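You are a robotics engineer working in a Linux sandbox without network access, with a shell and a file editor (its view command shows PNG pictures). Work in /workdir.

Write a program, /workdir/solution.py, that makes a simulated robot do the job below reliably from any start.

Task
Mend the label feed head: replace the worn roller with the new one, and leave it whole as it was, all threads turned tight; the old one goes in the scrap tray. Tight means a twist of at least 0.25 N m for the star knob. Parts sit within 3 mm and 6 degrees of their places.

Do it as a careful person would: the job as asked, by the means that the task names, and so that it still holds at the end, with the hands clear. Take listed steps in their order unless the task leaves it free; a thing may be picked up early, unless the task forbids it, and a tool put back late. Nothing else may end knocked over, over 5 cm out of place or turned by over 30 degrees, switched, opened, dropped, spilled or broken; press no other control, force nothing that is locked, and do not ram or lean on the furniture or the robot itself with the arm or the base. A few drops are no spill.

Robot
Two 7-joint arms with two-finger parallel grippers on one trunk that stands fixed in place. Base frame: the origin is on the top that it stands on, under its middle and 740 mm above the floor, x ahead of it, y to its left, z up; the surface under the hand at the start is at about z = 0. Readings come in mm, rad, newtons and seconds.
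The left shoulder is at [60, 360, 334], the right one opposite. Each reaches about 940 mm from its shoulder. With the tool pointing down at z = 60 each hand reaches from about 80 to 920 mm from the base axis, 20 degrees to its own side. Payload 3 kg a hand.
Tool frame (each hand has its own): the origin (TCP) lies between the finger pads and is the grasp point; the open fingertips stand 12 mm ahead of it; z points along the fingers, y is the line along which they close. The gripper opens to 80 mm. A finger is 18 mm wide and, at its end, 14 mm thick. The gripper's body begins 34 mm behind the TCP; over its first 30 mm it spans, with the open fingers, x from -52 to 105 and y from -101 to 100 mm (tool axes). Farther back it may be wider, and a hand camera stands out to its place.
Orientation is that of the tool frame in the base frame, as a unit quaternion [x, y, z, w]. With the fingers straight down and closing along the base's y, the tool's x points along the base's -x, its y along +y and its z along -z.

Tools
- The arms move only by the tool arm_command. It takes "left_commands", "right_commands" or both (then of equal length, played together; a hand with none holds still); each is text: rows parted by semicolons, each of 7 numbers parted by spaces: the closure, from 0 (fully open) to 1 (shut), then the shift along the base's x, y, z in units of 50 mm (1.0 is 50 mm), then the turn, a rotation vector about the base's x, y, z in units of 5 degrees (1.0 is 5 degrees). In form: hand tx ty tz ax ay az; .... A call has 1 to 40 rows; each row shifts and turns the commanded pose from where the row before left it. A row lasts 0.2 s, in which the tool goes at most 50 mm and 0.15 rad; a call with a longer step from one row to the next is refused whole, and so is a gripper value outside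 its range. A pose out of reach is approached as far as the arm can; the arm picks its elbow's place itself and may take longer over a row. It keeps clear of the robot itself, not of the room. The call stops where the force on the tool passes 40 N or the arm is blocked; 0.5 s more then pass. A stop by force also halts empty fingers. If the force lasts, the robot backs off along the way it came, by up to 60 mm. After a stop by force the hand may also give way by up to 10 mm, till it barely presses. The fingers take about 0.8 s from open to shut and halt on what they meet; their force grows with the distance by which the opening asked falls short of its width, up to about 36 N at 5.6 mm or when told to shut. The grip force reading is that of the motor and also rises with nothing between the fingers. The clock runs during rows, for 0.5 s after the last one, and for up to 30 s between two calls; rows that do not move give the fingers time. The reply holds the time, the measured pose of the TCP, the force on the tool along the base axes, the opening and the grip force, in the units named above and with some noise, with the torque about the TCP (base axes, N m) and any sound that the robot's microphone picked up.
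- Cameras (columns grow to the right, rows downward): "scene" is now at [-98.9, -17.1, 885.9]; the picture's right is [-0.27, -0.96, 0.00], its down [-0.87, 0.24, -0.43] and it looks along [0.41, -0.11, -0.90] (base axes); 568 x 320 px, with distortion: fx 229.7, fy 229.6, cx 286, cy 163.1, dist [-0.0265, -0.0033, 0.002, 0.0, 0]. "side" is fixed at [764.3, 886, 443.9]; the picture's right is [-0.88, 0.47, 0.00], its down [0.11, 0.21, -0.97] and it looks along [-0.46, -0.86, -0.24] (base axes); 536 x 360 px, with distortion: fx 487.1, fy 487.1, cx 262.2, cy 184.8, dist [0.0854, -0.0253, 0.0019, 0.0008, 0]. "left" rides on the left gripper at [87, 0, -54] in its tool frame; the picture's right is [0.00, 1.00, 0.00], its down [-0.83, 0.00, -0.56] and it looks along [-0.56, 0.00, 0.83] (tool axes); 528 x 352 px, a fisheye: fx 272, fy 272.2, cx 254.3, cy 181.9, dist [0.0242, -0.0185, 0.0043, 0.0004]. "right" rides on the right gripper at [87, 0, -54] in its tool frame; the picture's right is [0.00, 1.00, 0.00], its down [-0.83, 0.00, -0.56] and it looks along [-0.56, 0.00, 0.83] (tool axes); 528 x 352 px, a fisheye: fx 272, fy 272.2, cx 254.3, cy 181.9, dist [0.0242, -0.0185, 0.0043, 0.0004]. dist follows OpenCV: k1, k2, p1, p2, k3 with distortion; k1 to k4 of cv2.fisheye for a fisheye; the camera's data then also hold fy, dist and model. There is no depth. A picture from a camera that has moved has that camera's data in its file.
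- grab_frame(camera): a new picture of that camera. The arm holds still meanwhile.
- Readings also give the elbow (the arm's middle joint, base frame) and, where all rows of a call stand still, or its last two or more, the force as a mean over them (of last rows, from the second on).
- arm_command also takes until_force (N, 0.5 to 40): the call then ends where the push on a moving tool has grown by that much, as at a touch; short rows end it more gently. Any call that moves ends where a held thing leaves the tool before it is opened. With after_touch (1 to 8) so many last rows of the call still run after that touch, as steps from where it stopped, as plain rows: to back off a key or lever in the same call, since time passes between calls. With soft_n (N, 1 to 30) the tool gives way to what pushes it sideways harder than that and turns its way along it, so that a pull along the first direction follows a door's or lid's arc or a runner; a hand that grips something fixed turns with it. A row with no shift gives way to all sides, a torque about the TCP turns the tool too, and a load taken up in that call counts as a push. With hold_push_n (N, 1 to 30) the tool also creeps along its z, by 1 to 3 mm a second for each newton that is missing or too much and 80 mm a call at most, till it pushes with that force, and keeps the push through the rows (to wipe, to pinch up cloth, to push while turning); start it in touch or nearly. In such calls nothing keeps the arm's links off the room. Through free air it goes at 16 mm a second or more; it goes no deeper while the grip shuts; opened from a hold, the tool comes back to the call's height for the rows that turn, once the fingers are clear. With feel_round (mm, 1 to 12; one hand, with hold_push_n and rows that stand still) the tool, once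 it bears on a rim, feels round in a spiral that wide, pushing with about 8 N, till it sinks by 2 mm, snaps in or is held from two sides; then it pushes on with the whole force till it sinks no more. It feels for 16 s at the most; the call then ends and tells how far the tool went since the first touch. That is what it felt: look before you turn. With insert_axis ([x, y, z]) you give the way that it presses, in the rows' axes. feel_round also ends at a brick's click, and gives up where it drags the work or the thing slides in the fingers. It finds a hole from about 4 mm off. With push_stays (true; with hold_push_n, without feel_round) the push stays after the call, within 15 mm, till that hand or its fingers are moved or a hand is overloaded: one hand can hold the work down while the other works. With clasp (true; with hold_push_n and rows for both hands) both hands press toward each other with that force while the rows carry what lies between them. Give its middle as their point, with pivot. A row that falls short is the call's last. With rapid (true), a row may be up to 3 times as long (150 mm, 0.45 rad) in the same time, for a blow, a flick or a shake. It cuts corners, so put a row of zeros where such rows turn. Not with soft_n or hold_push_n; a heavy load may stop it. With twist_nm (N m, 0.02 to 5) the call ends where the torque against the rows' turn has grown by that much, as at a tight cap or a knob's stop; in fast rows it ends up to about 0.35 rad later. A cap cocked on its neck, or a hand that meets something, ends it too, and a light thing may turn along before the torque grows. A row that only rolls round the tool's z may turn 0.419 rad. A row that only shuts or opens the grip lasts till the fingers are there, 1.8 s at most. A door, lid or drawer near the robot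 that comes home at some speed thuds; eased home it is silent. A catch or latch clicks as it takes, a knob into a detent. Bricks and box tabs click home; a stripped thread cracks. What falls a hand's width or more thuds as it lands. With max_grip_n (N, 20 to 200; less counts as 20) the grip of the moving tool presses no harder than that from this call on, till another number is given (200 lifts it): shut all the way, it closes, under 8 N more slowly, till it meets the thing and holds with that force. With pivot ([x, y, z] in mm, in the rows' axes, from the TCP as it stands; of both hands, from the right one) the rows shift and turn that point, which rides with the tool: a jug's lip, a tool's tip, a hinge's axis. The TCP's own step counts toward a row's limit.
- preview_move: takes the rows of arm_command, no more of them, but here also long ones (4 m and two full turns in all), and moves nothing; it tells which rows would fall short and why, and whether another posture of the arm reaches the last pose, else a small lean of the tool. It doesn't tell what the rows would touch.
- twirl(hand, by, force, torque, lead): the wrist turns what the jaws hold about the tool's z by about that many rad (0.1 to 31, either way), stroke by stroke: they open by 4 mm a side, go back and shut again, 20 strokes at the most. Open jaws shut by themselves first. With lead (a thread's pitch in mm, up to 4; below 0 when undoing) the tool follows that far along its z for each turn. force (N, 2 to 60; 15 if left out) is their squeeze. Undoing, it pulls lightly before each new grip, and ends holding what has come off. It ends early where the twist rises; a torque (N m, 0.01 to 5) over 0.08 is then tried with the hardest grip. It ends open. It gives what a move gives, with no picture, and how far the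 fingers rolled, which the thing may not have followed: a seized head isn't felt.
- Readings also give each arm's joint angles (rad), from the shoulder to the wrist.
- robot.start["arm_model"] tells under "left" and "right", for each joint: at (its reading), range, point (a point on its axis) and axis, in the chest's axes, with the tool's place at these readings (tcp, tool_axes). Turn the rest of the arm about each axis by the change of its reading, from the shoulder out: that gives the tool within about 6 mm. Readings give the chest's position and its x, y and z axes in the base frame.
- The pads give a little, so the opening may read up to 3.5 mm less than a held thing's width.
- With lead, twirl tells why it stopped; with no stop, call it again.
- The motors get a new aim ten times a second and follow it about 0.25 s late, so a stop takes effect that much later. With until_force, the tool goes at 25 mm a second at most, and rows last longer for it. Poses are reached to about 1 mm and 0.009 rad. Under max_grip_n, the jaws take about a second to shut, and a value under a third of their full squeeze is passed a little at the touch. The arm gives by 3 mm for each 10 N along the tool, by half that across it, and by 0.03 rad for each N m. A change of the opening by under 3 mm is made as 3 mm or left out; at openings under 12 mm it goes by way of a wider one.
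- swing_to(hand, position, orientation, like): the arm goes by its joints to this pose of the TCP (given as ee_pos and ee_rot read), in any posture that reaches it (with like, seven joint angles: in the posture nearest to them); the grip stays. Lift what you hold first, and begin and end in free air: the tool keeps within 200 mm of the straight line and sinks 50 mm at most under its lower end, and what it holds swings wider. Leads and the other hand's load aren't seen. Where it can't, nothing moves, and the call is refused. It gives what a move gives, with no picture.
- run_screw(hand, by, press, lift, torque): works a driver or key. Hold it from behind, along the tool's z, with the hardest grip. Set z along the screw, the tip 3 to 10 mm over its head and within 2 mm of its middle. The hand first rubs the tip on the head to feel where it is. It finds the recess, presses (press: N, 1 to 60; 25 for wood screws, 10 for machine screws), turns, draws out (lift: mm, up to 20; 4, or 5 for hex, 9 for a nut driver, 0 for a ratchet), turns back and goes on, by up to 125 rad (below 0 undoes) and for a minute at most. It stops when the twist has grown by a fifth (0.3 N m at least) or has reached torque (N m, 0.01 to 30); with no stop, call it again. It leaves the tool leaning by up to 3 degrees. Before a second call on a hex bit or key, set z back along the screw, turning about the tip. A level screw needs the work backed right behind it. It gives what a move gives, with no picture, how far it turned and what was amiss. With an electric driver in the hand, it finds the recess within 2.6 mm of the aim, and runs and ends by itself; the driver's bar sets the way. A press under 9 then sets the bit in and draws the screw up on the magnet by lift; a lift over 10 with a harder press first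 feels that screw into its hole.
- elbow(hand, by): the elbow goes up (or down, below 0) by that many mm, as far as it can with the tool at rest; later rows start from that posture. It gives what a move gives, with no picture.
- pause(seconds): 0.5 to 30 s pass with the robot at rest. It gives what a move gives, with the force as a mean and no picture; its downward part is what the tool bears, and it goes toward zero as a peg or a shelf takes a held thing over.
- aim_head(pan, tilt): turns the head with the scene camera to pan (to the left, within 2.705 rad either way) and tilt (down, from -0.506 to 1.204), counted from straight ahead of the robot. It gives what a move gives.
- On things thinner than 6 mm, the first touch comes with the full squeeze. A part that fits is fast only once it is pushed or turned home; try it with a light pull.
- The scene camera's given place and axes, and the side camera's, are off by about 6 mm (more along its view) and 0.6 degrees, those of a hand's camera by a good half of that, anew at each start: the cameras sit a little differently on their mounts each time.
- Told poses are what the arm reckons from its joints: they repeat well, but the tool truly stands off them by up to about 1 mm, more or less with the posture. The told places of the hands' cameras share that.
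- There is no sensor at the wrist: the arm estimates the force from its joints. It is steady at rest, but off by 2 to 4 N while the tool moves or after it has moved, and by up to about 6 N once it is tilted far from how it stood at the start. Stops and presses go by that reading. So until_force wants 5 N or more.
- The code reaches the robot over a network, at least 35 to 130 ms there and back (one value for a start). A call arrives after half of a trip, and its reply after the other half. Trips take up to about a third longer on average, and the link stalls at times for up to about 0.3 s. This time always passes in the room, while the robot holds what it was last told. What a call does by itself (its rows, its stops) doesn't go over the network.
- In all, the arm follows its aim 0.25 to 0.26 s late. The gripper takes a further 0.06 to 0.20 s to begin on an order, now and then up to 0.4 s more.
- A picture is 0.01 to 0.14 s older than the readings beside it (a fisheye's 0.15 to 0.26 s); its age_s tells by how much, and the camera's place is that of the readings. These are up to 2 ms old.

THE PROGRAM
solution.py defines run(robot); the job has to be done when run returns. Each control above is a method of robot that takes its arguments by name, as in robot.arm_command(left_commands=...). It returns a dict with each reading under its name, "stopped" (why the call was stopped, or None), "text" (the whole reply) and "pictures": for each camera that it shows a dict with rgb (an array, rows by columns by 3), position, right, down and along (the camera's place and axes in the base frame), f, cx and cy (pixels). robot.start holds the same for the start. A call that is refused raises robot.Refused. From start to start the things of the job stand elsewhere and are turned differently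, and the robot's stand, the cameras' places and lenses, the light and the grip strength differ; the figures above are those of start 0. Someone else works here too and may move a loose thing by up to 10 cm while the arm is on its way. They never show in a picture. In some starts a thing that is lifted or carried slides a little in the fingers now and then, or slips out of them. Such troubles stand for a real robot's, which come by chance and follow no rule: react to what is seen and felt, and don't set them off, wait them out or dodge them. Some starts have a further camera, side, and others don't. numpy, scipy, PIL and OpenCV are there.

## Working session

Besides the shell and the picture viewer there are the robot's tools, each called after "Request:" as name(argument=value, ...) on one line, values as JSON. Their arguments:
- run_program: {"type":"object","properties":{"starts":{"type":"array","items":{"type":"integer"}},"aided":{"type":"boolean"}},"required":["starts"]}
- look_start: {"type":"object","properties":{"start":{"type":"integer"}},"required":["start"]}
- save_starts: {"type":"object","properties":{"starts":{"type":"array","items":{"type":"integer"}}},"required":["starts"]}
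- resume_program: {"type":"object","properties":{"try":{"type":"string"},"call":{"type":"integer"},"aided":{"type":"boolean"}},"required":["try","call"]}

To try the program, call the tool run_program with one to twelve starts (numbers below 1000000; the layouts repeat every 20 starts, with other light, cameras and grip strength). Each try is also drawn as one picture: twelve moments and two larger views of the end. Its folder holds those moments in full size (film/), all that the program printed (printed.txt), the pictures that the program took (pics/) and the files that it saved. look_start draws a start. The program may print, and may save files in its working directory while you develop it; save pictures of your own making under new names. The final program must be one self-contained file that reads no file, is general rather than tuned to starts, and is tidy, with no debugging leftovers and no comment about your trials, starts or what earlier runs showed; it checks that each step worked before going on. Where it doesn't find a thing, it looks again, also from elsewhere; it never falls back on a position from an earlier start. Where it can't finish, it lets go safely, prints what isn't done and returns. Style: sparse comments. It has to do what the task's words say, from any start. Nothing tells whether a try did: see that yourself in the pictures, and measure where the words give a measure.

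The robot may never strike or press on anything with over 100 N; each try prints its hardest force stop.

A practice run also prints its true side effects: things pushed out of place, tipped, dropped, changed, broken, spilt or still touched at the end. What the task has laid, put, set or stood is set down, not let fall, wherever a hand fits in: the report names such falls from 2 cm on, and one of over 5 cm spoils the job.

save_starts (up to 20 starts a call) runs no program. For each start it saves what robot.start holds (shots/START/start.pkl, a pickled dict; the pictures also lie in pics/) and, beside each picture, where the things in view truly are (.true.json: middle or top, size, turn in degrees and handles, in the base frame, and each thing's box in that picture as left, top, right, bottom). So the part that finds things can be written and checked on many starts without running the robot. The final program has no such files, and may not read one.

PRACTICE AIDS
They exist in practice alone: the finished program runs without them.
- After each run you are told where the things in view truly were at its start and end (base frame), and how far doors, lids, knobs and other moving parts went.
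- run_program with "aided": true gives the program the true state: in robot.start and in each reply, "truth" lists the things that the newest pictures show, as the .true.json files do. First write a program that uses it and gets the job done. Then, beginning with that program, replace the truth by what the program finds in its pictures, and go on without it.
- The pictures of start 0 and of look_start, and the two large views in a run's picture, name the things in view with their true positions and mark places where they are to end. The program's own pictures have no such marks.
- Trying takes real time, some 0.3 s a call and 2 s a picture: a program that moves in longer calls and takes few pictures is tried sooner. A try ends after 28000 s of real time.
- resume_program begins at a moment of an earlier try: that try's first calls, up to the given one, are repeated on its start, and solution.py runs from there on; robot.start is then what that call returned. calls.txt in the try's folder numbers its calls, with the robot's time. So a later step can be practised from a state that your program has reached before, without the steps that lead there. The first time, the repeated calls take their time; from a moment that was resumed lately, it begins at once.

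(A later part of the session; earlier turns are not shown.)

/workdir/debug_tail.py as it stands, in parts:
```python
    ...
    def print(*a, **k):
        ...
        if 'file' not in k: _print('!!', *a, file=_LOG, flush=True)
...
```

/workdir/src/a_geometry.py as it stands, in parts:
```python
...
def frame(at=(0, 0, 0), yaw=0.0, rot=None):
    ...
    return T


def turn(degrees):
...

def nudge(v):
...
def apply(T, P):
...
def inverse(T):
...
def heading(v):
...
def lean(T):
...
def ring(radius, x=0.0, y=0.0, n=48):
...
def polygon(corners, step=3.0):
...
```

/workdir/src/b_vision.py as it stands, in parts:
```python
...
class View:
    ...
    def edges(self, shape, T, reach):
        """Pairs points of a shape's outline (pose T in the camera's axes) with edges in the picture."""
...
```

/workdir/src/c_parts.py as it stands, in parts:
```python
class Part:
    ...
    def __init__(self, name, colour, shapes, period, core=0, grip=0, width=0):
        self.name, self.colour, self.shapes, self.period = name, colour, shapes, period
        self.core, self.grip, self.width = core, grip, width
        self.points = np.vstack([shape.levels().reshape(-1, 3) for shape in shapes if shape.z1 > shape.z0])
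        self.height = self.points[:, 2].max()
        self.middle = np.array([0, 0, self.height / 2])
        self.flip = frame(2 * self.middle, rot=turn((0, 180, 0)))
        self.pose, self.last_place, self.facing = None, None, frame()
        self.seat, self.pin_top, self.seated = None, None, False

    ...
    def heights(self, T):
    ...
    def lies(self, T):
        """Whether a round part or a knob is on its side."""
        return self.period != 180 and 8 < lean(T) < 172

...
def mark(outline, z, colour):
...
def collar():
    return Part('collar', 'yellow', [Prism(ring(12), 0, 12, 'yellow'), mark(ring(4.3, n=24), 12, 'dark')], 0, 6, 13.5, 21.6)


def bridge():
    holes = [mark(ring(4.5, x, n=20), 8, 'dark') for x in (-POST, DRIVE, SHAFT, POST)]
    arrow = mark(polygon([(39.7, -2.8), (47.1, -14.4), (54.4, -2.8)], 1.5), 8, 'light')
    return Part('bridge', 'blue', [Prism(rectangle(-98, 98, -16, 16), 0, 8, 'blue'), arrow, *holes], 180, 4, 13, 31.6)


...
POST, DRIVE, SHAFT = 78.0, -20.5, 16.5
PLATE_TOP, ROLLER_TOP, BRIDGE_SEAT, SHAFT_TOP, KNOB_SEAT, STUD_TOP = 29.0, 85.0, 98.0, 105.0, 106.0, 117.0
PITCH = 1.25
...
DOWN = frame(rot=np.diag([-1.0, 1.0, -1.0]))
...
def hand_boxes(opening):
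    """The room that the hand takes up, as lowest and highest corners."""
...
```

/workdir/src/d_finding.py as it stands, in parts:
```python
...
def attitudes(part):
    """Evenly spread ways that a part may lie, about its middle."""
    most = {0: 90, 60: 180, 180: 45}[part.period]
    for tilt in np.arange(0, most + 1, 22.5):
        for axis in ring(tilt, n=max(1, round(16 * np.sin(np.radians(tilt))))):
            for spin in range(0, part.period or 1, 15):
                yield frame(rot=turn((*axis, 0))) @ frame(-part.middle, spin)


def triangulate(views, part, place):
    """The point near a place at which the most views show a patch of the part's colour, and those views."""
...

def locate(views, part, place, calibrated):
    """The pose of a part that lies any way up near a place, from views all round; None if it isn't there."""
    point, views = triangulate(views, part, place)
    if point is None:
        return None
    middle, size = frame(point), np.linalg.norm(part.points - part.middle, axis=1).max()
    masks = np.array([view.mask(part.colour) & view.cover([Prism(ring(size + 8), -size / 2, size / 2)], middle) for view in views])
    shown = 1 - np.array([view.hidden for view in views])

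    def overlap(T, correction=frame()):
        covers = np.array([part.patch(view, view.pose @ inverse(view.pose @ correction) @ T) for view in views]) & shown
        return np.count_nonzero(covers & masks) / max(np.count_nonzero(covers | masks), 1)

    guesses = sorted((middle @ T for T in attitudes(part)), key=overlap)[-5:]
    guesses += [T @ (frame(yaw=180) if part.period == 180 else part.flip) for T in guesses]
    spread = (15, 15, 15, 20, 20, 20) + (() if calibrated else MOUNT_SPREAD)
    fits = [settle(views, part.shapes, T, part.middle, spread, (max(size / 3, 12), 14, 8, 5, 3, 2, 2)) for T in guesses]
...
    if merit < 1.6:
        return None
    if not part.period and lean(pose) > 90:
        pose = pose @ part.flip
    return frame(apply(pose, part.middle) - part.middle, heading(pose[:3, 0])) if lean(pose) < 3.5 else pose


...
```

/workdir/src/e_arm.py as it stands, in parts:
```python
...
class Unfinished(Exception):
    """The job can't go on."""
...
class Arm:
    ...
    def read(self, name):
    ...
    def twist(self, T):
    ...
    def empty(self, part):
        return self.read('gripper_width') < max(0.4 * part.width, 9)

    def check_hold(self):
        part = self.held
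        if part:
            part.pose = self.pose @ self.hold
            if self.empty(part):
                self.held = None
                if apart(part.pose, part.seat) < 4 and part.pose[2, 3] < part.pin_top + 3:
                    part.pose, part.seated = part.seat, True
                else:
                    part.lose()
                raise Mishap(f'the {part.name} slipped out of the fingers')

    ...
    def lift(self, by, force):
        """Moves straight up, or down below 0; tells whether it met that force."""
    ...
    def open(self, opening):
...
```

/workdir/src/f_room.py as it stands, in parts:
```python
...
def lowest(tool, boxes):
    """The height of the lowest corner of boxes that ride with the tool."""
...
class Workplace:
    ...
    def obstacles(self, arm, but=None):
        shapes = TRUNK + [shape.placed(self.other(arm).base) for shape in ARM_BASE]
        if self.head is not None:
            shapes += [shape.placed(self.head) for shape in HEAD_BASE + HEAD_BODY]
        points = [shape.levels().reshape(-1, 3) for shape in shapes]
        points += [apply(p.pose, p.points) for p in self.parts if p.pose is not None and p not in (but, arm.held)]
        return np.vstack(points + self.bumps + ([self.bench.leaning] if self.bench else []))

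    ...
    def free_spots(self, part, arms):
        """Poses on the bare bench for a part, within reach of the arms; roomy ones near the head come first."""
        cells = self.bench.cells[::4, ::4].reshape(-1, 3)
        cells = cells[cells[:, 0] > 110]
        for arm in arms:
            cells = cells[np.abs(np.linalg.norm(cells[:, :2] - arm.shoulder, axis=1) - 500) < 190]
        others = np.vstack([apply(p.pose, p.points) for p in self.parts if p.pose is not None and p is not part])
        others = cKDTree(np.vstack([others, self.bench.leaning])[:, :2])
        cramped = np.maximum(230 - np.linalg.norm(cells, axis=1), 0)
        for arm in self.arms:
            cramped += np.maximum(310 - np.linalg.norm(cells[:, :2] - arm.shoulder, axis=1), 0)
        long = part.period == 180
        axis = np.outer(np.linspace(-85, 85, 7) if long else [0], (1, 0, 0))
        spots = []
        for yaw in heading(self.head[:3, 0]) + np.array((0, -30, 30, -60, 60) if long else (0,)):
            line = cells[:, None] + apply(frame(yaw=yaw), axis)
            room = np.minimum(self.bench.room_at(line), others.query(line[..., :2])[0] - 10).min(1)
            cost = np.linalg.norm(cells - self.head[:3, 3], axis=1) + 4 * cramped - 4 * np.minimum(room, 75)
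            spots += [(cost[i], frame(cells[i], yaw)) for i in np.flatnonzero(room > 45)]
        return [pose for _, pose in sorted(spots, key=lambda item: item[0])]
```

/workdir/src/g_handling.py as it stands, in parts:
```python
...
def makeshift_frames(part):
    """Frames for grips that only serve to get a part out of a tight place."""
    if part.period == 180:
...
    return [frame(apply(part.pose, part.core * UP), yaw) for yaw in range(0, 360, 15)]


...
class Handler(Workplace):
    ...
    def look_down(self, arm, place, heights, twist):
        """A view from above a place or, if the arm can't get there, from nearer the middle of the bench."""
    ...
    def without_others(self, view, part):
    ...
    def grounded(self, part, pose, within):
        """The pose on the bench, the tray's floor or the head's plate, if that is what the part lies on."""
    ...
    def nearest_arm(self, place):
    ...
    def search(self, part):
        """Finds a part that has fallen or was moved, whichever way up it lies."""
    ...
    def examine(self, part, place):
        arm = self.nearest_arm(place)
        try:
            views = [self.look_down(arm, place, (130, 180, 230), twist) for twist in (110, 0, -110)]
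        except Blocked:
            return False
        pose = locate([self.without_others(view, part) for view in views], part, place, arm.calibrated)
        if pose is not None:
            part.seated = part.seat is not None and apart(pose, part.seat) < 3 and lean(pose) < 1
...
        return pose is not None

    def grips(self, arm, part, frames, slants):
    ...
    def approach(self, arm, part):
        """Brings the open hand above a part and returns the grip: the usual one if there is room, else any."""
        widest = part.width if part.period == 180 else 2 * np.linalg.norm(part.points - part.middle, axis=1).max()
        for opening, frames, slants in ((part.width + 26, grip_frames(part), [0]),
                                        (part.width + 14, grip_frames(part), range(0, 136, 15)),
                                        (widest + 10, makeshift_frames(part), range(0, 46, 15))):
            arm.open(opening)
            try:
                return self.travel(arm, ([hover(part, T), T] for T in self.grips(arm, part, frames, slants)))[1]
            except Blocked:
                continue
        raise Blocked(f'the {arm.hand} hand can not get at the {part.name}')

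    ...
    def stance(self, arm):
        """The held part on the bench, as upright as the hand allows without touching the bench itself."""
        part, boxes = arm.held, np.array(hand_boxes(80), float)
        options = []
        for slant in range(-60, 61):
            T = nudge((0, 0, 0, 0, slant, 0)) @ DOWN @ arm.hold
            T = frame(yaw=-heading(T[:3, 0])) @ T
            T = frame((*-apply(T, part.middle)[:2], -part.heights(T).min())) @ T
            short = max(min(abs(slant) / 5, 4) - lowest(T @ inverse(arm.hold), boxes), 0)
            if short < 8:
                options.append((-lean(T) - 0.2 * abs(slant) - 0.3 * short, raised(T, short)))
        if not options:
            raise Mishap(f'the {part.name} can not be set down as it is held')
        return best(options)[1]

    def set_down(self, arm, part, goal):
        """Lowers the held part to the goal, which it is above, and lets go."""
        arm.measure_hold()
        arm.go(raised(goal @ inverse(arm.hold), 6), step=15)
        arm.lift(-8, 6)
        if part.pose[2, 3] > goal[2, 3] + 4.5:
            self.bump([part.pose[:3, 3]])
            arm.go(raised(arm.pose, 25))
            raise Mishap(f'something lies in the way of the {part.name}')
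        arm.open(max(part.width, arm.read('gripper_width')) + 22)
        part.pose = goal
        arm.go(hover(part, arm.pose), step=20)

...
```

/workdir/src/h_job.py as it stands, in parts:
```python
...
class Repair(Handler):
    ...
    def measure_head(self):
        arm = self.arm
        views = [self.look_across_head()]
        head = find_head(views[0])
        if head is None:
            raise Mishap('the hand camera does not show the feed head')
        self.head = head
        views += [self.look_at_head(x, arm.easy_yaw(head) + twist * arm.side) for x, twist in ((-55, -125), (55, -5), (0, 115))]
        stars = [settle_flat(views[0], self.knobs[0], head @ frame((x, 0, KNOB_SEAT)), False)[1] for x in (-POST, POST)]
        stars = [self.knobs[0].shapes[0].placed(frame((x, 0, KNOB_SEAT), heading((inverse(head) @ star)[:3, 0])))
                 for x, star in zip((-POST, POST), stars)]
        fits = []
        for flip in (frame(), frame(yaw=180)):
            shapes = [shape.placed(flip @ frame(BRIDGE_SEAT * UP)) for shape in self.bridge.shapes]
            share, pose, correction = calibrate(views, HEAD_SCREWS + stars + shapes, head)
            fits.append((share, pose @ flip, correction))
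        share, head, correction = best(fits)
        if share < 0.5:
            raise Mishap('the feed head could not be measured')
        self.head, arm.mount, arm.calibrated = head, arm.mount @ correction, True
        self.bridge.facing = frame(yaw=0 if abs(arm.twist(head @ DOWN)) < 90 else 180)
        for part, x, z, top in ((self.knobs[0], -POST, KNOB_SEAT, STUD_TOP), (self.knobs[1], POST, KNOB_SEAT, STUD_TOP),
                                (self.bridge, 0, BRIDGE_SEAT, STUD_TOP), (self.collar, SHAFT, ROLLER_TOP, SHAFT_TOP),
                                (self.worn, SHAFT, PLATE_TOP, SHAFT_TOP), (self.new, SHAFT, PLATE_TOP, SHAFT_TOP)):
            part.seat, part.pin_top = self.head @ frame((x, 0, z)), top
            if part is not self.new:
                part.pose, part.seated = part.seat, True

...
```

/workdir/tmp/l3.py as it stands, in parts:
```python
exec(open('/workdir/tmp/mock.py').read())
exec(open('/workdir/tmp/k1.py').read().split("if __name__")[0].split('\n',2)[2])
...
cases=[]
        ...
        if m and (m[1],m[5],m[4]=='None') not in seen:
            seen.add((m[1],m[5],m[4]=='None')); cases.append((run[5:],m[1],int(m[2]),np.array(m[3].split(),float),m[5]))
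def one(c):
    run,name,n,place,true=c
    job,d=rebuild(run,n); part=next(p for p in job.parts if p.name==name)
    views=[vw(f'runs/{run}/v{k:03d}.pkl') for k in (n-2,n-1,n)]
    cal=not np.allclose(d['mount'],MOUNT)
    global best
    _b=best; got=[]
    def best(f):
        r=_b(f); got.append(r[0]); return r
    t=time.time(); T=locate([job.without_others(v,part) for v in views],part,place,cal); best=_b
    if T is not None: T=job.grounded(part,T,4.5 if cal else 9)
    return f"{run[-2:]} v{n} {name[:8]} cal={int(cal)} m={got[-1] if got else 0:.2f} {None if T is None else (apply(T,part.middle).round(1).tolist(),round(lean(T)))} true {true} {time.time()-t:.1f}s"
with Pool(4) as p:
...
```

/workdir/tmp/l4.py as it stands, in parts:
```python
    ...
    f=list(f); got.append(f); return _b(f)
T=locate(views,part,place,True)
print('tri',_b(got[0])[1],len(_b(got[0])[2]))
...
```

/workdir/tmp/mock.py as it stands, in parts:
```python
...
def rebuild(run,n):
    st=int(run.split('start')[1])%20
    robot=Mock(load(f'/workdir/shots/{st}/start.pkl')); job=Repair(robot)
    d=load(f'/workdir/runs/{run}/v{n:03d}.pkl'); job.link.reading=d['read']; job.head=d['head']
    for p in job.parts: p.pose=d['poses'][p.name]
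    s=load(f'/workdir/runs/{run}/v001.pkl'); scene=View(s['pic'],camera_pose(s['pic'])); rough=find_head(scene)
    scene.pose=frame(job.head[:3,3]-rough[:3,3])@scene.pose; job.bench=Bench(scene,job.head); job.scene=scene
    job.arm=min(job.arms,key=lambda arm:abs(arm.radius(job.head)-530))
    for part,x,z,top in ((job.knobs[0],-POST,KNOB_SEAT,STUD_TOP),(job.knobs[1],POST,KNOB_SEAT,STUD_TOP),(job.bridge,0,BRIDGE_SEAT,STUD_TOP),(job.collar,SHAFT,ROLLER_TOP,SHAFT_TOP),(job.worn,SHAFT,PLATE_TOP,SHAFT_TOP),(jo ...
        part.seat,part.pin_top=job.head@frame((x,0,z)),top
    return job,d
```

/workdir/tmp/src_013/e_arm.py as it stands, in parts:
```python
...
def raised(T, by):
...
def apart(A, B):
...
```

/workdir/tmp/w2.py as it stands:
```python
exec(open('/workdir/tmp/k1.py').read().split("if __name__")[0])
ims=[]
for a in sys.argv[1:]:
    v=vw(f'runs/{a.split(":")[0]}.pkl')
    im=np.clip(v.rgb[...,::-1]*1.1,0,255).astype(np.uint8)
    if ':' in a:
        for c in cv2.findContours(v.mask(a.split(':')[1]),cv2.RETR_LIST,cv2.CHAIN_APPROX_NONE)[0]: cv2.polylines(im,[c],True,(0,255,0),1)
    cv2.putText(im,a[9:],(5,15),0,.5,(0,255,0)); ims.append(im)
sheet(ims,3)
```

```bash
cd /workdir; cat > tmp/lg.sh <<'E'
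#!/bin/bash
# usage: lg.sh run [from-pattern] [n]
grep -v '^      t=' runs/$1/log.txt | grep -v '^    travel\|> withdraw\|stance\|> set_down\|> lay_aside' | awk -v p="${2:-dropping}" '$0~p{f=1} f' | sed 's/ | true/ |T/; s/Trying again: //; s/  */ /g' | cut -c1-${4:-150} | uniq | head -${3:-24}
E
chmod +x tmp/lg.sh; for s in 80 81 84; do echo "== $s"; tmp/lg.sh 018_start$s "$( [ $s = 80 ] && echo 'dropping new' || ([ $s = 81 ] && echo 'dropping worn' || echo 'dropping bridge'))" 16; done
```

```text
== 80
!! dropping new roller [305.6 4.3 130.2] y-4.0 l0.1
!! the new roller slipped out of the fingers.
 > put_back new roller t=401.6
 > put_on new roller t=401.6
 > search new roller t=401.6
 locate new roller v030 near [289.8 -39.7 28. ] -> [313.3 -16.6 45.9] y-40.6 l89.1 |T [295.0, -37.0, 46.0] y139.0 l90 err [-0.2 -0.6 0.3] q (0.76, 0.7
 > pick left new roller t=422.1
 sight left new roller v031 False None q [0.39]
!! the new roller is not where it was.
 > put_back new roller t=431.2
 > put_on new roller t=431.2
 > search new roller t=431.2
 locate new roller v035 near [290.6 -37.6 28. ] -> [313.5 -16.4 45.8] y138.2 l89.4 |T [295.0, -37.0, 46.0] y139.0 l90 err [ 0. -0.4 0.1] q (0.79, 0.8,
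 > pick left new roller t=451.9
 sight left new roller v036 False None q [0.42]
!! the new roller is not where it was.
== 81
!! dropping worn roller [ 303.5 -224.1 129.7] y-60.2 l0.3
!! the worn roller slipped out of the fingers.
 > scrap t=349.4
 > search worn roller t=349.4
 locate worn roller v024 near [ 328. -608.1 28. ] -> None |T [304.0, -224.0, 54.0] y-60.0 l0 err [ 24. -384.1 2. ] q (0.16, 0.29, 10)
 locate worn roller v028 near [ 294.6 -220.2 28. ] -> [ 303.7 -224.1 26.1] y0.6 l0.0 |T [304.0, -224.0, 54.0] y-60.0 l0 err [-0.3 -0.1 0.1] q (0.17, 0
 > pick left worn roller t=417.2
 sight left worn roller v029 False None q [0.51, 0.23, 0.38]
!! the worn roller is not where it was.
 > scrap t=426.4
 > search worn roller t=426.4
 locate worn roller v033 near [ 329.2 -613.6 28. ] -> None |T [304.0, -224.0, 54.0] y-60.0 l0 err [ 25.2 -389.6 2. ] q (0.19, 0.44, 10)
 locate worn roller v037 near [ 294.6 -220.1 28. ] -> [ 303.6 -224.1 26.1] y1.0 l0.0 |T [304.0, -224.0, 54.0] y-60.0 l0 err [-0.4 -0.1 0.1] q (0.19, 0
 > pick left worn roller t=495.6
 sight left worn roller v038 False None q [0.46, 0.2, 0.39, 0.11]
!! the worn roller is not where it was.
== 84
```

```bash
cd /workdir && echo == 95; tmp/lg.sh 018_start95 'screw_on second' 24; echo == 96; tmp/lg.sh 018_start96 'put_back collar' 20; echo == 97; tmp/lg.sh 018_start97 'take_off second' 22; grep -h 'stopped\|passed' runs/018_start91/log.txt runs/018_start95/log.txt | grep -i '40' | cut -c1-220 | head -5
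```

```text
== 95
 > screw_on second star knob t=807.6
 > put_on second star knob t=807.6
 > pick left second star knob t=807.6
 sight left second star knob v057 True [299. -21. 0.] y149.4 l0.0 |T [299.0, -21.0, 12.0] y150.0 l0 err [-0. -0. -0.7] q [0.79, 0.79, 0.79]
 measure_hold v058 True hold [-0.3 -0. -0.2] y-120.0 l0.8 at [299.3 -21. 24.4] y149.8 l0.7 |T [300.0, -20.0, 36.0] y150.0 l0 err [-0.6 -0.9 -0.3] q [0
!! dropping second star knob [ 303.5 -270. 160.1] y149.9 l0.3
!! the second star knob slipped out of the fingers.
 > screw_on second star knob t=830.3
 > put_on second star knob t=830.3
 > search second star knob t=830.3
 preview fails [ 304. -271. 260.] [ 269. -259. 260.] [ 234. -247. 141.] [-9. 0. 0.] (row 5: the arm would meet the other arm; short by 5.0 mm and 0.07
 preview fails [ 304. -271. 260.] [ 288. -202. 260.] [ 234. -247. 260.] [ 234. -247. 141.] [-9. 0. 0.] (row 6: the arm would meet the other arm; short
 locate second star knob v062 near [ 233.7 -246.6 11.3] -> [ 327.6 -266.6 117.2] y78.2 l89.7 |T [304.0, -270.0, 117.0] y150.0 l0 err [12.3 2.9 0.3] q 
 > pick left second star knob t=851.4
 preview fails [ 234. -246. 164.] [ 272. -257. 164.] [ 310. -267. 164.] [ 310. -267. 164.] [ 310. -267. 122.] [ 2. 1. -30.] (row 5: the arm would meet
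 sight left second star knob v063 False None q [0.15, 0.18, 0.2]
!! the second star knob is not where it was.
 > screw_on second star knob t=859.1
 > put_on second star knob t=859.1
 > search second star knob t=859.1
 locate second star knob v067 near [ 226.4 -250.1 11.3] -> [ 293.7 -268.5 118.4] y-111.3 l102.4 |T [304.0, -270.0, 117.0] y150.0 l0 err [ 0.8 1.3 -1. 
 > pick left second star knob t=877.9
 preview fails [ 227. -250. 160.] [ 267. -259. 160.] [ 308. -269. 160.] [ 308. -269. 160.] [ 308. -269. 126.] [ -1. -1. -33.] (row 5: the arm would me
 sight left second star knob v068 False None q [0.15, 0.28, 0.27]
== 96
 > put_back collar t=523.9
 > put_on collar t=523.9
 > pick left collar t=523.9
 sight left collar v039 True [440.7 -40.2 -0. ] y20.0 l0.0 |T [440.0, -40.0, 6.0] y21.0 l0 err [ 0.7 -0.2 -0. ] q [1.0]
 measure_hold v040 True hold [-0.7 0.1 0.3] y20.0 l0.2 at [440.2 -40.6 25.3] y20.0 l0.1 |T [440.0, -40.0, 31.0] y22.0 l0 err [ 0.2 -0.6 0.3] q [0.97]
!! dropping collar [382.3 -94.6 141.9] y-26.9 l0.3
!! the collar slipped out of the fingers.
 > put_back collar t=545.2
 > put_on collar t=545.2
 > search collar t=545.2
 locate collar v044 near [504.9 -30.4 6. ] -> [498.2 -32.7 11.3] y-81.9 l89.2 |T [504.0, -32.0, 11.0] y96.0 l90 err [ 0.2 -0.1 0.4] q (0.93, 0.93, 10)
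 > pick left collar t=567.3
!! the left hand can not get at the collar.
 > put_back collar t=587.5
 > put_on collar t=587.5
 > pick left collar t=587.5
!! the left hand can not get at the collar.
 > put_back collar t=591.9
 > put_on collar t=591.9
 > pick left collar t=591.9
== 97
 > take_off second star knob t=160.4
 > pull_off second star knob t=160.4
 measure_hold v011 True hold [ 0.3 -0. -0.7] y59.6 l0.1 at [254.9 21.2 130.4] y-89.4 l0.2 |T [255.0, 22.0, 142.0] y-89.0 l0 err [-0.1 -0.9 -0.3] q [0.
!! dropping second star knob [316.8 13.8 159.9] y-157.2 l0.3
!! the second star knob slipped out of the fingers.
 > take_off second star knob t=258.4
 > search second star knob t=258.4
 locate second star knob v015 near [326.7 15. 11.3] -> [317.3 13.8 26. ] y22.6 l0.0 |T [317.0, 14.0, 38.0] y-157.0 l0 err [ 0.3 -0.2 -0.7] q (0.89, 0.
 > pick right second star knob t=279.7
 sight right second star knob v016 False None q [0.42, 0.32, 0.36, 0.72, 0.87, 0.88]
!! the second star knob is not where it was.
 > take_off second star knob t=290.6
 > search second star knob t=290.6
 locate second star knob v020 near [326.7 15.2 11.3] -> [317.2 13.7 26. ] y22.8 l0.0 |T [317.0, 14.0, 38.0] y-157.0 l0 err [ 0.2 -0.3 -0.7] q (0.89, 0
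 > pick right second star knob t=312.0
 sight right second star knob v021 False None q [0.4, 0.38, 0.4, 0.66, 0.83, 0.83]
!! the second star knob is not where it was.
 > take_off second star knob t=333.0
 > search second star knob t=333.0
 locate second star knob v025 near [326.6 15.2 11.3] -> [317.2 13.8 25.9] y22.9 l0.0 |T [317.0, 14.0, 38.0] y-157.0 l0 err [ 0.2 -0.2 -0.8] q (0.9, 0.
 > pick right second star knob t=360.6
 sight right second star knob v026 False None q [0.45, 0.39, 0.33, 0.87, 0.87, 0.87]
      t=352.3 arm_c l n=2  p=[500.0, 179.4, 12.6] w=52.8 F=[0.5, 0.0, 0.3] Mz=-0.15 ['stopped in row 1 : passed its limit at 40 N (the readings are from after the stop)']
!! Trying again: the left arm was held up: stopped in row 1 (left hand): the force on the tool passed its limit at 40 N (the readings are from after the stop); the commanded pose is now the measured one.
      t=408.7 arm_c l n=24  p=[380.7, -185.9, 155.4] w=0.0 F=[-1.2, -0.3, -0.7] Mz=0.01 ['heard: thud', 'stopped in row 15 : the held thing left the tool']
      t=540.7 arm_c l n=6 {'until_force': 6} p=[300.3, 39.6, 49.8] w=39.0 F=[0.5, 1.6, 1.2] Mz=0.04 ['stopped in row 6 : changed by as much as was asked']
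      t=302.7 arm_c l n=2  p=[520.5, 159.9, 12.3] w=47.0 F=[-3.8, -1.3, 2.9] Mz=-0.21 ['stopped in row 1 : passed its limit at 40 N (the readings are from after the stop)']
```

```bash
cd /workdir && tmp/lg.sh 018_start84 'take_off bridge' 14 170; for s in 91 95; do grep -B6 -A3 'passed its limit' runs/018_start$s/log.txt | head -10 | cut -c1-200; echo; done
```

```text
 > take_off bridge t=267.7
 > pull_off bridge t=267.7
 measure_hold v014 True hold [ 0.7 -0. -0.4] y-180.0 l0.4 at [254.7 100.2 130.9] y-90.1 l0.3 |T [254.0, 100.0, 135.0] y-90.0 l0 err [ 0.7 0.2 -0.1] q [0.81]
!! the bridge slipped out of the fingers.
 > take_off bridge t=283.4
 > search bridge t=283.4
 locate bridge v018 near [317. 108.2 4. ] -> [296.9 101.4 43. ] y-107.7 l61.2 |T [298.0, 96.0, 42.0] y-108.0 l90 err [-4.5 6.4 2.9] q (0.25, 0.46, 10)
 > pick right bridge t=303.7
!! the right hand can not get at the bridge.
 > take_off bridge t=322.6
 > pick right bridge t=322.6
!! the right hand can not get at the bridge.
 > take_off bridge t=327.1
 > pick right bridge t=327.1
      t=347.3 arm_c l n=33  p=[500.1, 180.5, 43.0] w=31.5 F=[-0.9, -0.1, -0.3] Mz=-0.14 
    travel left  v023 -> [499.7 179.7  43.4] yaw [-90.  -0.   0.] twist -23
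  > set_down left bridge  t=347.3
    measure_hold  v024 True hold [-0.3  0.3 -0. ] y0.2 l0.1 at [500.5 180.8  30. ] y-89.7 l0.4 | true [499.0, 181.0, 34.0] y-90.0 l1 err [ 1.5 -0.2 -0. ] q [0.95]
      t=349.6 arm_c l n=4  p=[500.7, 179.9, 19.5] w=31.5 F=[1.1, -0.6, -0.6] Mz=-0.15 
      t=351.4 arm_c l n=6 {'until_force': 6} p=[500.8, 179.1, 13.4] w=31.5 F=[0.8, -0.2, 1.2] Mz=-0.14 
      t=352.3 arm_c l n=2  p=[500.0, 179.4, 12.6] w=52.8 F=[0.5, 0.0, 0.3] Mz=-0.15 ['stopped in row 1 : passed its limit at 40 N (the readings are from after the stop)']
!! Trying again: the left arm was held up: stopped in row 1 (left hand): the force on the tool passed its limit at 40 N (the readings are from after the stop); the commanded pose is now the measured o
  > withdraw  t=352.3
      t=356.5 arm_c l n=17  p=[464.6, 212.8, 419.7] w=53.4 F=[0.0, -0.3, 0.8] Mz=0.04 

      t=298.3 arm_c l n=33  p=[520.6, 160.8, 42.6] w=31.7 F=[0.7, -0.1, -2.7] Mz=0.04 
    travel left  v014 -> [519.8 160.1  43.1] yaw [-29.8   0.    0. ] twist 39
  > set_down left bridge  t=298.3
    measure_hold  v015 True hold [0.3 0.  0.3] y-0.1 l0.3 at [520.8 160.7  29.9] y-30.5 l0.4 | true [521.0, 161.0, 34.0] y-31.0 l0 err [-0.2 -0.3 -0.1] q [0.93]
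      t=299.9 arm_c l n=4  p=[519.8, 160.0, 19.0] w=31.7 F=[-0.4, 0.5, -1.6] Mz=0.0 
      t=301.8 arm_c l n=6 {'until_force': 6} p=[520.2, 159.8, 13.2] w=31.7 F=[-2.0, 0.6, 1.1] Mz=0.06 
      t=302.7 arm_c l n=2  p=[520.5, 159.9, 12.3] w=47.0 F=[-3.8, -1.3, 2.9] Mz=-0.21 ['stopped in row 1 : passed its limit at 40 N (the readings are from after the stop)']
!! Trying again: the left arm was held up: stopped in row 1 (left hand): the force on the tool passed its limit at 40 N (the readings are from after the stop); the commanded pose is now the measured o
  > withdraw  t=302.7
      t=307.3 arm_c l n=19  p=[463.8, 213.0, 420.2] w=53.5 F=[-0.6, -0.4, -0.5] Mz=0.25 
```

```bash
cd /workdir && python tmp/w2.py 018_start96/v042 018_start96/v043 018_start84/v017 018_start95/v060 018_start95/v061 018_start95/v062
```

```text
(no output)
```

View /workdir/tmp/a.png

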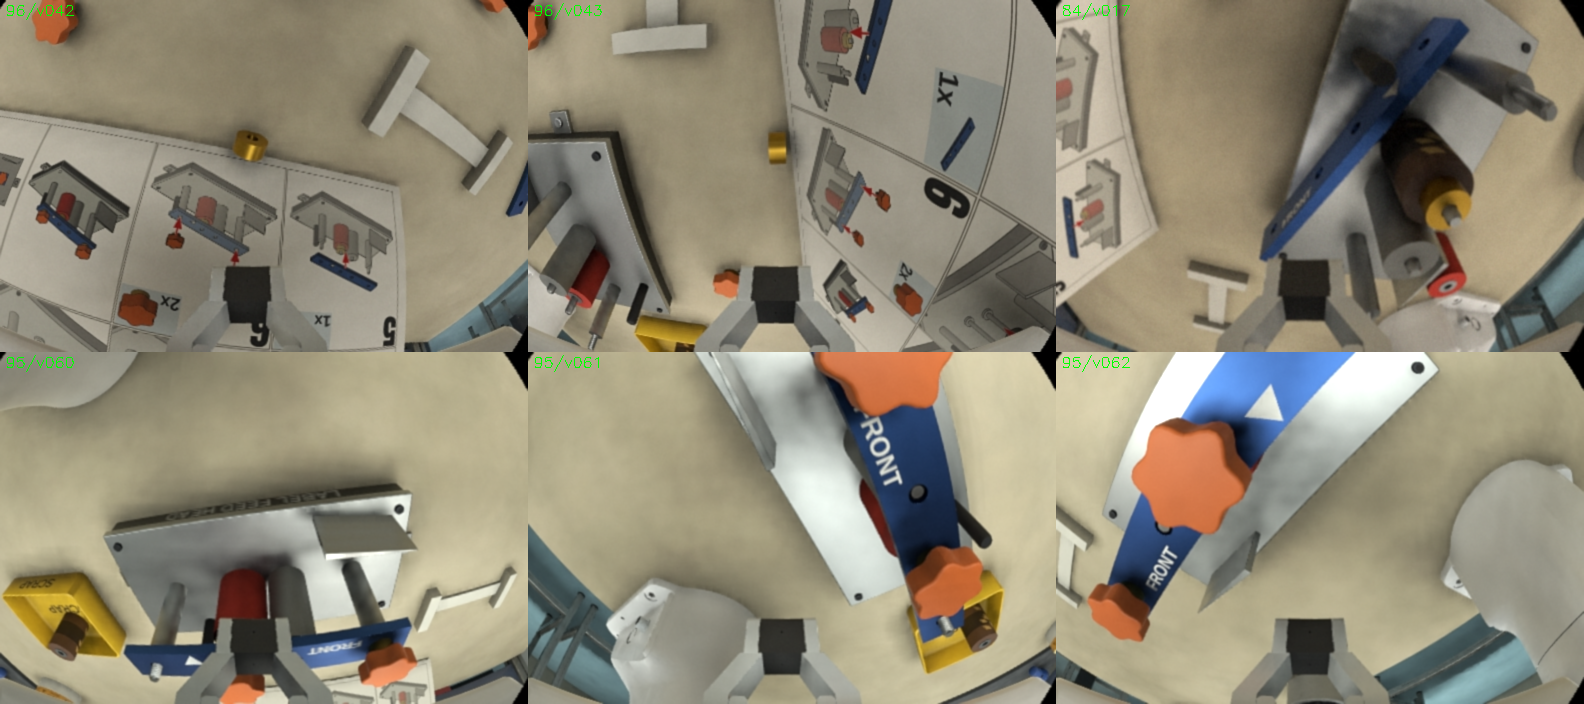

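```bash
cd /workdir && ls runs | sed 's/_start.*//' | sort | uniq -c | tr '\n' ' '; cat > tmp/slips.py <<'E'
import glob,re,sys
for pat in sys.argv[1:]:
  for f in sorted(glob.glob(f'runs/{pat}_start*/log.txt')):
    L=[l.rstrip() for l in open(f) if not l.startswith('      t=')]
    for i,l in enumerate(L):
        if 'slipped out' in l and not any('dropping' in x for x in L[max(0,i-2):i]):
            step=[x for x in L[:i] if re.match(r'  > (take_off|scrap|put_back|screw_on)',x)][-1].split()[1]
            t=next((re.search(r'true (\[.*?\]) y\S+ (l\d+)',x) for x in L[i:] if ('locate' in x or 'sight' in x) and '| true' in x),None)
            print(f[5:-8],step,l.split('the ')[1].split(' slipped')[0],t and t.groups())
E
python tmp/slips.py 00? 01?
```

```text
      1 002       1 003       1 004       1 005       4 006       1 007       1 008       1 009       1 010       1 011       4 012      12 013       1 014       1 015      12 016      12 017      12 018 013_start22 put_back new roller ('[297.0, 27.0, 20.0]', 'l90')
013_start30 screw_on second star knob ('[560.0, -101.0, 12.0]', 'l0')
013_start33 take_off second star knob ('[368.0, -303.0, 12.0]', 'l0')
016_start45 take_off bridge ('[409.0, -114.0, 4.0]', 'l0')
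016_start48 take_off first star knob ('[407.0, 156.0, 16.0]', 'l90')
017_start64 take_off first star knob ('[360.0, 63.0, 12.0]', 'l0')
017_start66 take_off bridge ('[541.0, 120.0, 4.0]', 'l0')
017_start66 take_off bridge ('[539.0, 120.0, 4.0]', 'l0')
017_start78 take_off second star knob ('[397.0, 216.0, 12.0]', 'l0')
018_start84 take_off bridge ('[298.0, 96.0, 42.0]', 'l90')
018_start91 take_off collar ('[362.0, -190.0, 6.0]', 'l0')
018_start95 take_off bridge ('[522.0, 159.0, 4.0]', 'l0')
018_start98 take_off first star knob ('[400.0, 140.0, 12.0]', 'l0')
018_start98 screw_on second star knob ('[476.0, -35.0, 12.0]', 'l180')
```

```bash
cd /workdir && for r in 017_start66 017_start78 018_start95 018_start98; do echo == $r; grep -v '!! dropping' runs/$r/log.txt | awk '{a[NR]=$0} /slipped out/{ if (a[NR-1] !~ /n=4 /) {for(i=NR-5;i<=NR;i++) print a[i]; print ""; c++; if(c>=1) exit}}' | sed 's/  */ /g' | cut -c1-175; done
```

```text
== 017_start66
 > lay_aside left bridge t=283.6
 measure_hold v014 True hold [-0.3 0. -0.6] y-0.0 l0.6 at [ 305.1 -199.9 131.2] y-90.2 l0.3 | true [305.0, -200.0, 135.0] y-90.0 l0 err [0.1 0.1 0.2] q [0.94]
 stance left v014 [ 0. -0. 1.] y0.0 l0.6
 t=291.0 arm_c l n=31 p=[540.4, 119.4, 44.4] w=0.0 F=[0.5, 0.0, 2.5] Mz=-0.05 ['stopped in row 30 : the held thing left the tool']
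 t=292.0 pause l n=1 {'seconds': 0.5} p=[540.3, 119.5, 44.3] w=0.0 F=[0.4, -0.1, 2.4] Mz=-0.06 
!! Trying again: the bridge slipped out of the fingers.

== 017_start78
 > lay_aside right second star knob t=244.1
 measure_hold v011 True hold [ 0.2 0.1 -0.2] y60.0 l0.5 at [254.7 21. 131.9] y-89.1 l0.7 | true [254.0, 21.0, 143.0] y-89.0 l0 err [ 0.5 -0. 0.2] q [0.74]
 stance right v011 [-0. 0.1 0.1] y-0.0 l0.5
 t=251.1 arm_c r n=35 p=[401.8, 220.8, 164.0] w=0.0 F=[-1.9, 0.4, 1.9] Mz=0.14 ['heard: thud', 'stopped in row 27 : the held thing left the tool']
 t=252.1 pause l n=1 {'seconds': 0.5} p=[61.1, 849.9, 420.1] w=80.1 F=[0.3, -0.3, -0.6] Mz=0.01 
!! Trying again: the second star knob slipped out of the fingers.

== 018_start95
 t=327.6 arm_c l n=3 p=[521.0, 159.8, 28.6] w=57.6 F=[-0.3, 1.1, -0.3] Mz=-0.04 
 t=329.4 arm_c l n=6 {'until_force': 10} p=[520.1, 159.5, 13.6] w=57.6 F=[-1.3, 1.2, -0.2] Mz=0.01 
 t=331.2 arm_c l n=3 p=[520.0, 159.4, 13.5] w=31.7 F=[0.4, 1.7, -0.6] Mz=-0.11 
 t=332.7 arm_c l n=5 p=[520.5, 159.7, 38.1] w=0.0 F=[-0.9, -0.3, -0.1] Mz=0.08 ['stopped in row 5 : the held thing left the tool']
 t=333.8 pause l n=1 {'seconds': 0.5} p=[520.5, 159.6, 38.1] w=0.0 F=[-0.9, -0.2, 0.0] Mz=0.08 
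!! Trying again: the bridge slipped out of the fingers.

== 018_start98
 > lay_aside right first star knob t=140.6
 measure_hold v007 True hold [ 0.2 0.1 -1.6] y60.5 l0.7 at [255.5 177.2 129.7] y-86.0 l0.6 | true [256.0, 178.0, 141.0] y-86.0 l0 err [-0.4 -0.8 0. ] q [0.72]
 stance right v007 [0. 0.1 0.1] y0.0 l0.4
 t=149.3 arm_c r n=35 p=[399.2, 139.2, 51.7] w=0.0 F=[-0.2, -0.6, -0.6] Mz=-0.06 ['stopped in row 35 : the held thing left the tool']
 t=150.5 pause l n=1 {'seconds': 0.5} p=[61.1, 850.2, 419.8] w=80.0 F=[0.0, 0.5, 0.9] Mz=-0.09 
!! Trying again: the first star knob slipped out of the fingers.
```

```bash
cd /workdir && cat > tmp/sub.py <<'E'
def sub(p,*pairs):
    s=open(p).read()
    for a,b in pairs:
        assert s.count(a)==1,(p,a,s.count(a)); s=s.replace(a,b)
    open(p,'w').write(s)
E
python - <<'E'
exec(open('tmp/sub.py').read())
sub('src/c_parts.py',
("PLATE_TOP, ROLLER_TOP, BRIDGE_SEAT, SHAFT_TOP, KNOB_SEAT, STUD_TOP = 29.0, 85.0,","PLATE_TOP, ROLLER_SEAT, ROLLER_TOP, BRIDGE_SEAT, SHAFT_TOP, KNOB_SEAT, STUD_TOP = 26.0, 29.0, 85.0,"),
("0, 6, 13.5, 21.6)","0, 6, 14, 21.6)"),("180, 4, 13, 31.6)","180, 4, 14, 31.6)"),
('''        """Whether a round part or a knob is on its side."""
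        return self.period != 180 and 8 < lean(T) < 172''','''        """Whether a round part or a knob is on its side."""
        return not self.long and 8 < lean(T) < 172'''),
("        self.core, self.grip, self.width = core, grip, width\n","        self.core, self.grip, self.width, self.long = core, grip, width, period == 180\n"),
('''    arrow = mark(polygon([(39.7, -2.8), (47.1, -14.4), (54.4, -2.8)], 1.5), 8, 'light')
''',''),("'blue'), arrow, *holes]","'blue'), ARROW, *holes]"),
("def bridge():","ARROW = mark(polygon([(39.7, -2.8), (47.1, -14.4), (54.4, -2.8)], 1.5), 8, 'light')\n\n\ndef bridge():"))
sub('src/h_job.py',("(self.worn, SHAFT, PLATE_TOP, SHAFT_TOP), (self.new, SHAFT, PLATE_TOP, SHAFT_TOP)","(self.worn, SHAFT, ROLLER_SEAT, SHAFT_TOP), (self.new, SHAFT, ROLLER_SEAT, SHAFT_TOP)"))
sub('tmp/mock.py',("(job.worn,SHAFT,PLATE_TOP,SHAFT_TOP),(job.new,SHAFT,PLATE_TOP,SHAFT_TOP)","(job.worn,SHAFT,ROLLER_SEAT,SHAFT_TOP),(job.new,SHAFT,ROLLER_SEAT,SHAFT_TOP)"),
("    return job,d","    job.bridge.facing=frame(yaw=0 if abs(job.arm.twist(job.head@DOWN))<90 else 180)\n    return job,d"))
sub('src/d_finding.py',
("        if part.period == 180:\n            pixels","        if part.long:\n            pixels"),
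('''    most = {0: 90, 60: 180, 180: 45}[part.period]
    for tilt in np.arange(0, most + 1, 22.5):
        for axis in ring(tilt, n=max(1, round(16 * np.sin(np.radians(tilt))))):
            for spin in range(0, part.period or 1, 15):
                yield frame(rot=turn((*axis, 0))) @ frame(-part.middle, spin)
''','''    for tilt in np.arange(0, 181 if part.period == 60 else 91, 22.5):
        axes = ring(tilt, n=max(1, round(16 * np.sin(np.radians(tilt)))))
        for axis, spin in product(axes, range(0, part.period or 1, 15)):
            T = frame(rot=turn((*axis, 0))) @ frame(-part.middle, spin)
            if not part.long or abs(T[2, 0]) < 0.6:
                yield T
'''),
('''def locate(views, part, place, calibrated):
    """The pose of a part that lies any way up near a place, from views all round; None if it isn't there."""
    point, views = triangulate(views, part, place)
    if point is None:
        return None
''','''def by_arrow(views, bridge, pose):
    """Of the four ways round that the bridge may lie in one place, the one that its arrow shows."""
    def evidence(T):
        return sum(np.sum(view.edges(ARROW, inverse(view.pose) @ T, 2)[3] - 0.3) for view in views)

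    return max((T @ frame(yaw=yaw) for T in (pose, pose @ bridge.flip) for yaw in (0, 180)), key=evidence)


def locate(views, part, point, calibrated):
    """The pose of a part that lies any way up about a point, from views all round; None if it isn't there."""
'''),
("    guesses += [T @ (frame(yaw=180) if part.period == 180 else part.flip) for T in guesses]\n","    guesses += [T @ part.flip for T in guesses]\n"),
('''    merit, pose = best((share + 2 * overlap(T, correction), T) for share, T, correction in fits)
    if merit < 1.6:
        return None
''','''    merit, pose, correction = best((share + 2 * overlap(T, correction), T, correction) for share, T, correction in fits)
    if merit < 1.6:
        return None
    if part.long and part.width:
        for view in views:
            view.pose = view.pose @ correction
        pose = by_arrow(views, part, pose)
'''))
sub('src/e_arm.py',("< max(0.4 * part.width, 9)","< (4 if part.long else max(0.4 * part.width, 9))"),
('''    def check_hold(self):''','''    def release_opening(self):
        return max(self.held.width, self.read('gripper_width')) + 22

    def check_hold(self):'''))
sub('src/f_room.py',
("        return np.vstack(points + self.bumps + ([self.bench.leaning] if self.bench else []))",
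'''        leaflet = self.bench.leaning if self.bench else np.zeros((0, 3))
        if but:
            leaflet = leaflet[np.linalg.norm(leaflet - apply(but.pose, but.middle), axis=1) > 60]
        return np.vstack([leaflet, *points, *self.bumps])'''),
("        long = part.period == 180\n",""),("if long else [0]","if part.long else [0]"),("60) if long else","60) if part.long else"))
sub('src/g_handling.py',
('''    if part.period == 180:
        return [part.pose @ frame((x, 0, part.core), yaw) for x in (-85, -65, -40, 40, 65, 85) for yaw in (0, 180)]''',
'''    if part.long:
        return [part.pose @ nudge((x, 0, part.core, roll, 0, 0)) @ frame(yaw=yaw)
                for x, roll, yaw in product((-88, -65, -40, 40, 65, 88), (0, 90, -90), (0, 180))]'''),
("widest = part.width if part.period == 180 else","widest = part.width if part.long else"),
('''        arm = self.nearest_arm(place)
        try:
            views = [self.look_down(arm, place, (130, 180, 230), twist) for twist in (110, 0, -110)]
        except Blocked:
            return False
        pose = locate([self.without_others(view, part) for view in views], part, place, arm.calibrated)
        if pose is not None:
            part.seated = part.seat is not None and apart(pose, part.seat) < 3 and lean(pose) < 1
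            part.pose = part.seat if part.seated else self.grounded(part, pose, 4.5 if arm.calibrated else 9)
        return pose is not None
''','''        """Looks at a place from three sides, and again if the part shows some way off; tells whether it is there."""
        for _ in range(2):
            arm, aim = self.nearest_arm(place), place
            try:
                views = [self.look_down(arm, aim, (130, 180, 230), twist) for twist in (110, 0, -110)]
            except Blocked:
                return False
            place, views = triangulate([self.without_others(view, part) for view in views], part, aim)
            if place is None:
                return False
            if np.linalg.norm(place - aim) < 45:
                break
        pose = locate(views, part, place, arm.calibrated)
        if pose is None:
            return False
        if part is self.bridge and lean(pose) > 150:
            raise Unfinished('the bridge has fallen on its face')
        part.seated = part.seat is not None and apart(pose, part.seat) < 3 and lean(pose) < 1
        part.pose = part.seat if part.seated else self.grounded(part, pose, 4.5 if arm.calibrated else 9)
        return True
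'''),
("np.array(hand_boxes(80), float)\n        options","np.array(hand_boxes(arm.release_opening()), float)\n        options"),
('''            T = frame((*-apply(T, part.middle)[:2], -part.heights(T).min())) @ T
            short = max(min(abs(slant) / 5, 4) - lowest(T @ inverse(arm.hold), boxes), 0)
            if short < 8:
                options.append((-lean(T) - 0.2 * abs(slant) - 0.3 * short, raised(T, short)))''',
'''            if part.long and lean(T) > 45:
                T = frame(rot=turn((22 * np.sign(T[1, 2]), 0, 0))) @ T  # From its edge, it then sinks down face up.
            T = frame((*-apply(T, part.middle)[:2], -part.heights(T).min())) @ T
            short = max(2 + min(abs(slant) / 10, 2) - lowest(T @ inverse(arm.hold), boxes), 0)
            if short < 9:
                options.append((-lean(T) - apply(T, part.middle)[2] - 0.2 * abs(slant) - 0.3 * short, raised(T, short)))'''),
("arm.lift(-8, 6)","arm.lift(-7, 6)"),
("arm.open(max(part.width, arm.read('gripper_width')) + 22)","arm.open(arm.release_opening())"))
sub('tmp/l3.py',("t=time.time(); T=locate([job.without_others(v,part) for v in views],part,place,cal); best=_b",
"t=time.time(); pt,vs=triangulate([job.without_others(v,part) for v in views],part,place); T=None if pt is None else locate(vs,part,pt,cal); best=_b"),
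("cases.append(","(len(sys.argv)<3 or sys.argv[2] in m[1]) and cases.append("),
("round(lean(T)))}","round(lean(T)),round(heading(T[:3,0])))}"))
E
python build.py; (python tmp/l3.py 01? bridge) | cut -c1-150
```

```text
1524 linesTraceback (most recent call last):
  File "/workdir/tmp/l3.py", line 8, in <module>
    for l in open(run+'/log.txt'):
             ~~~~^^^^^^^^^^^^^^^^
FileNotFoundError: [Errno 2] No such file or directory: 'runs/010_start0/log.txt'
```

```bash
cd /workdir && (python tmp/l3.py '01[678]' bridge) | cut -c1-150
```

```text
41 v24 bridge cal=1 m=2.71 ([360.3, -118.0, 8.7], 163, -87) true [361.0, -118.0, 4.0] y-87.0 l180 6.6s
45 v18 bridge cal=1 m=2.72 ([408.2, -113.9, 4.0], 0, -98) true [409.0, -114.0, 4.0] y-98.0 l0 9.7s
49 v27 bridge cal=1 m=2.53 ([309.7, -74.7, 39.5], 6, -67) true [310.0, -74.0, 40.0] y-67.0 l6 9.7s
49 v32 bridge cal=1 m=2.51 ([309.8, -74.5, 39.6], 6, -67) true [310.0, -74.0, 40.0] y-67.0 l6 8.4s
62 v18 bridge cal=1 m=2.83 ([473.6, 101.3, 4.1], 180, -96) true [474.0, 101.0, 4.0] y-96.0 l180 6.6s
66 v18 bridge cal=1 m=2.50 ([541.8, 120.4, 9.0], 16, -90) true [541.0, 120.0, 4.0] y-90.0 l0 6.4s
66 v24 bridge cal=1 m=2.54 ([540.4, 120.5, 8.9], 16, -90) true [540.0, 120.0, 4.0] y-90.0 l0 7.1s
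66 v29 bridge cal=1 m=2.53 ([539.6, 120.7, 8.7], 16, -90) true [539.0, 120.0, 4.0] y-90.0 l0 7.1s
84 v18 bridge cal=1 m=2.26 ([298.3, 95.4, 42.1], 90, -108) true [298.0, 96.0, 42.0] y-108.0 l90 4.4s
89 v41 bridge cal=1 m=2.58 ([491.3, -383.3, 4.0], 0, -118) true [491.0, -383.0, 4.0] y-118.0 l0 7.6s
95 v20 bridge cal=1 m=2.68 ([521.3, 159.3, 4.0], 0, -30) true [522.0, 159.0, 4.0] y-30.0 l0 4.7s
98 v56 bridge cal=1 m=2.40 ([348.4, -14.9, 29.5], 23, -101) true [348.0, -16.0, 25.0] y-101.0 l12 5.9s
```

```bash
cd /workdir && grep 'locate bridge' runs/017_start66/log.txt runs/018_start98/log.txt | cut -c1-170; sed -i 's/^T=locate(views,part,place,True)/pt,views=triangulate(views,part,place); T=locate(views,part,pt,True)/' tmp/l4.py && python tmp/l4.py 017_start66 18 bridge 541,120,4
```

```text
runs/017_start66/log.txt:    locate bridge v018 near [540.8 120.9   4. ] -> [541.1 120.2   0.3] y-90.3 l0.0 | true [541.0, 120.0, 4.0] y-90.0 l0 err [0.1 0.2 0.3] q (0.71
runs/017_start66/log.txt:    locate bridge v024 near [539.4 121.    4. ] -> [539.7 120.5   0.2] y-90.3 l0.0 | true [540.0, 120.0, 4.0] y-90.0 l0 err [-0.3  0.5  0.2] q (0
runs/017_start66/log.txt:    locate bridge v029 near [538.6 120.8   4. ] -> [538.9 120.5   0.1] y-90.0 l0.0 | true [539.0, 120.0, 4.0] y-90.0 l0 err [-0.1  0.5  0.1] q (0
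runs/018_start98/log.txt:    locate bridge v056 near [355.5 -26.8   4. ] -> [347.8 -17.   21.6] y-101.0 l12.2 | true [348.0, -16.0, 25.0] y-101.0 l12 err [-0.1 -0.2  0.5]
tray [ 354.7 -454.7    0. ] 121.61838807180472
tri [543.  119.6 -14.2] 3Traceback (most recent call last):
  File "/workdir/tmp/l4.py", line 15, in <module>
    for (m,T),f in zip(got[-1],fits): print(round(m,2),round(f[0],2),apply(T,part.middle),round(lean(T)),round(heading(T[:3,2])))
        ^^^^^
ValueError: too many values to unpack (expected 2)
```

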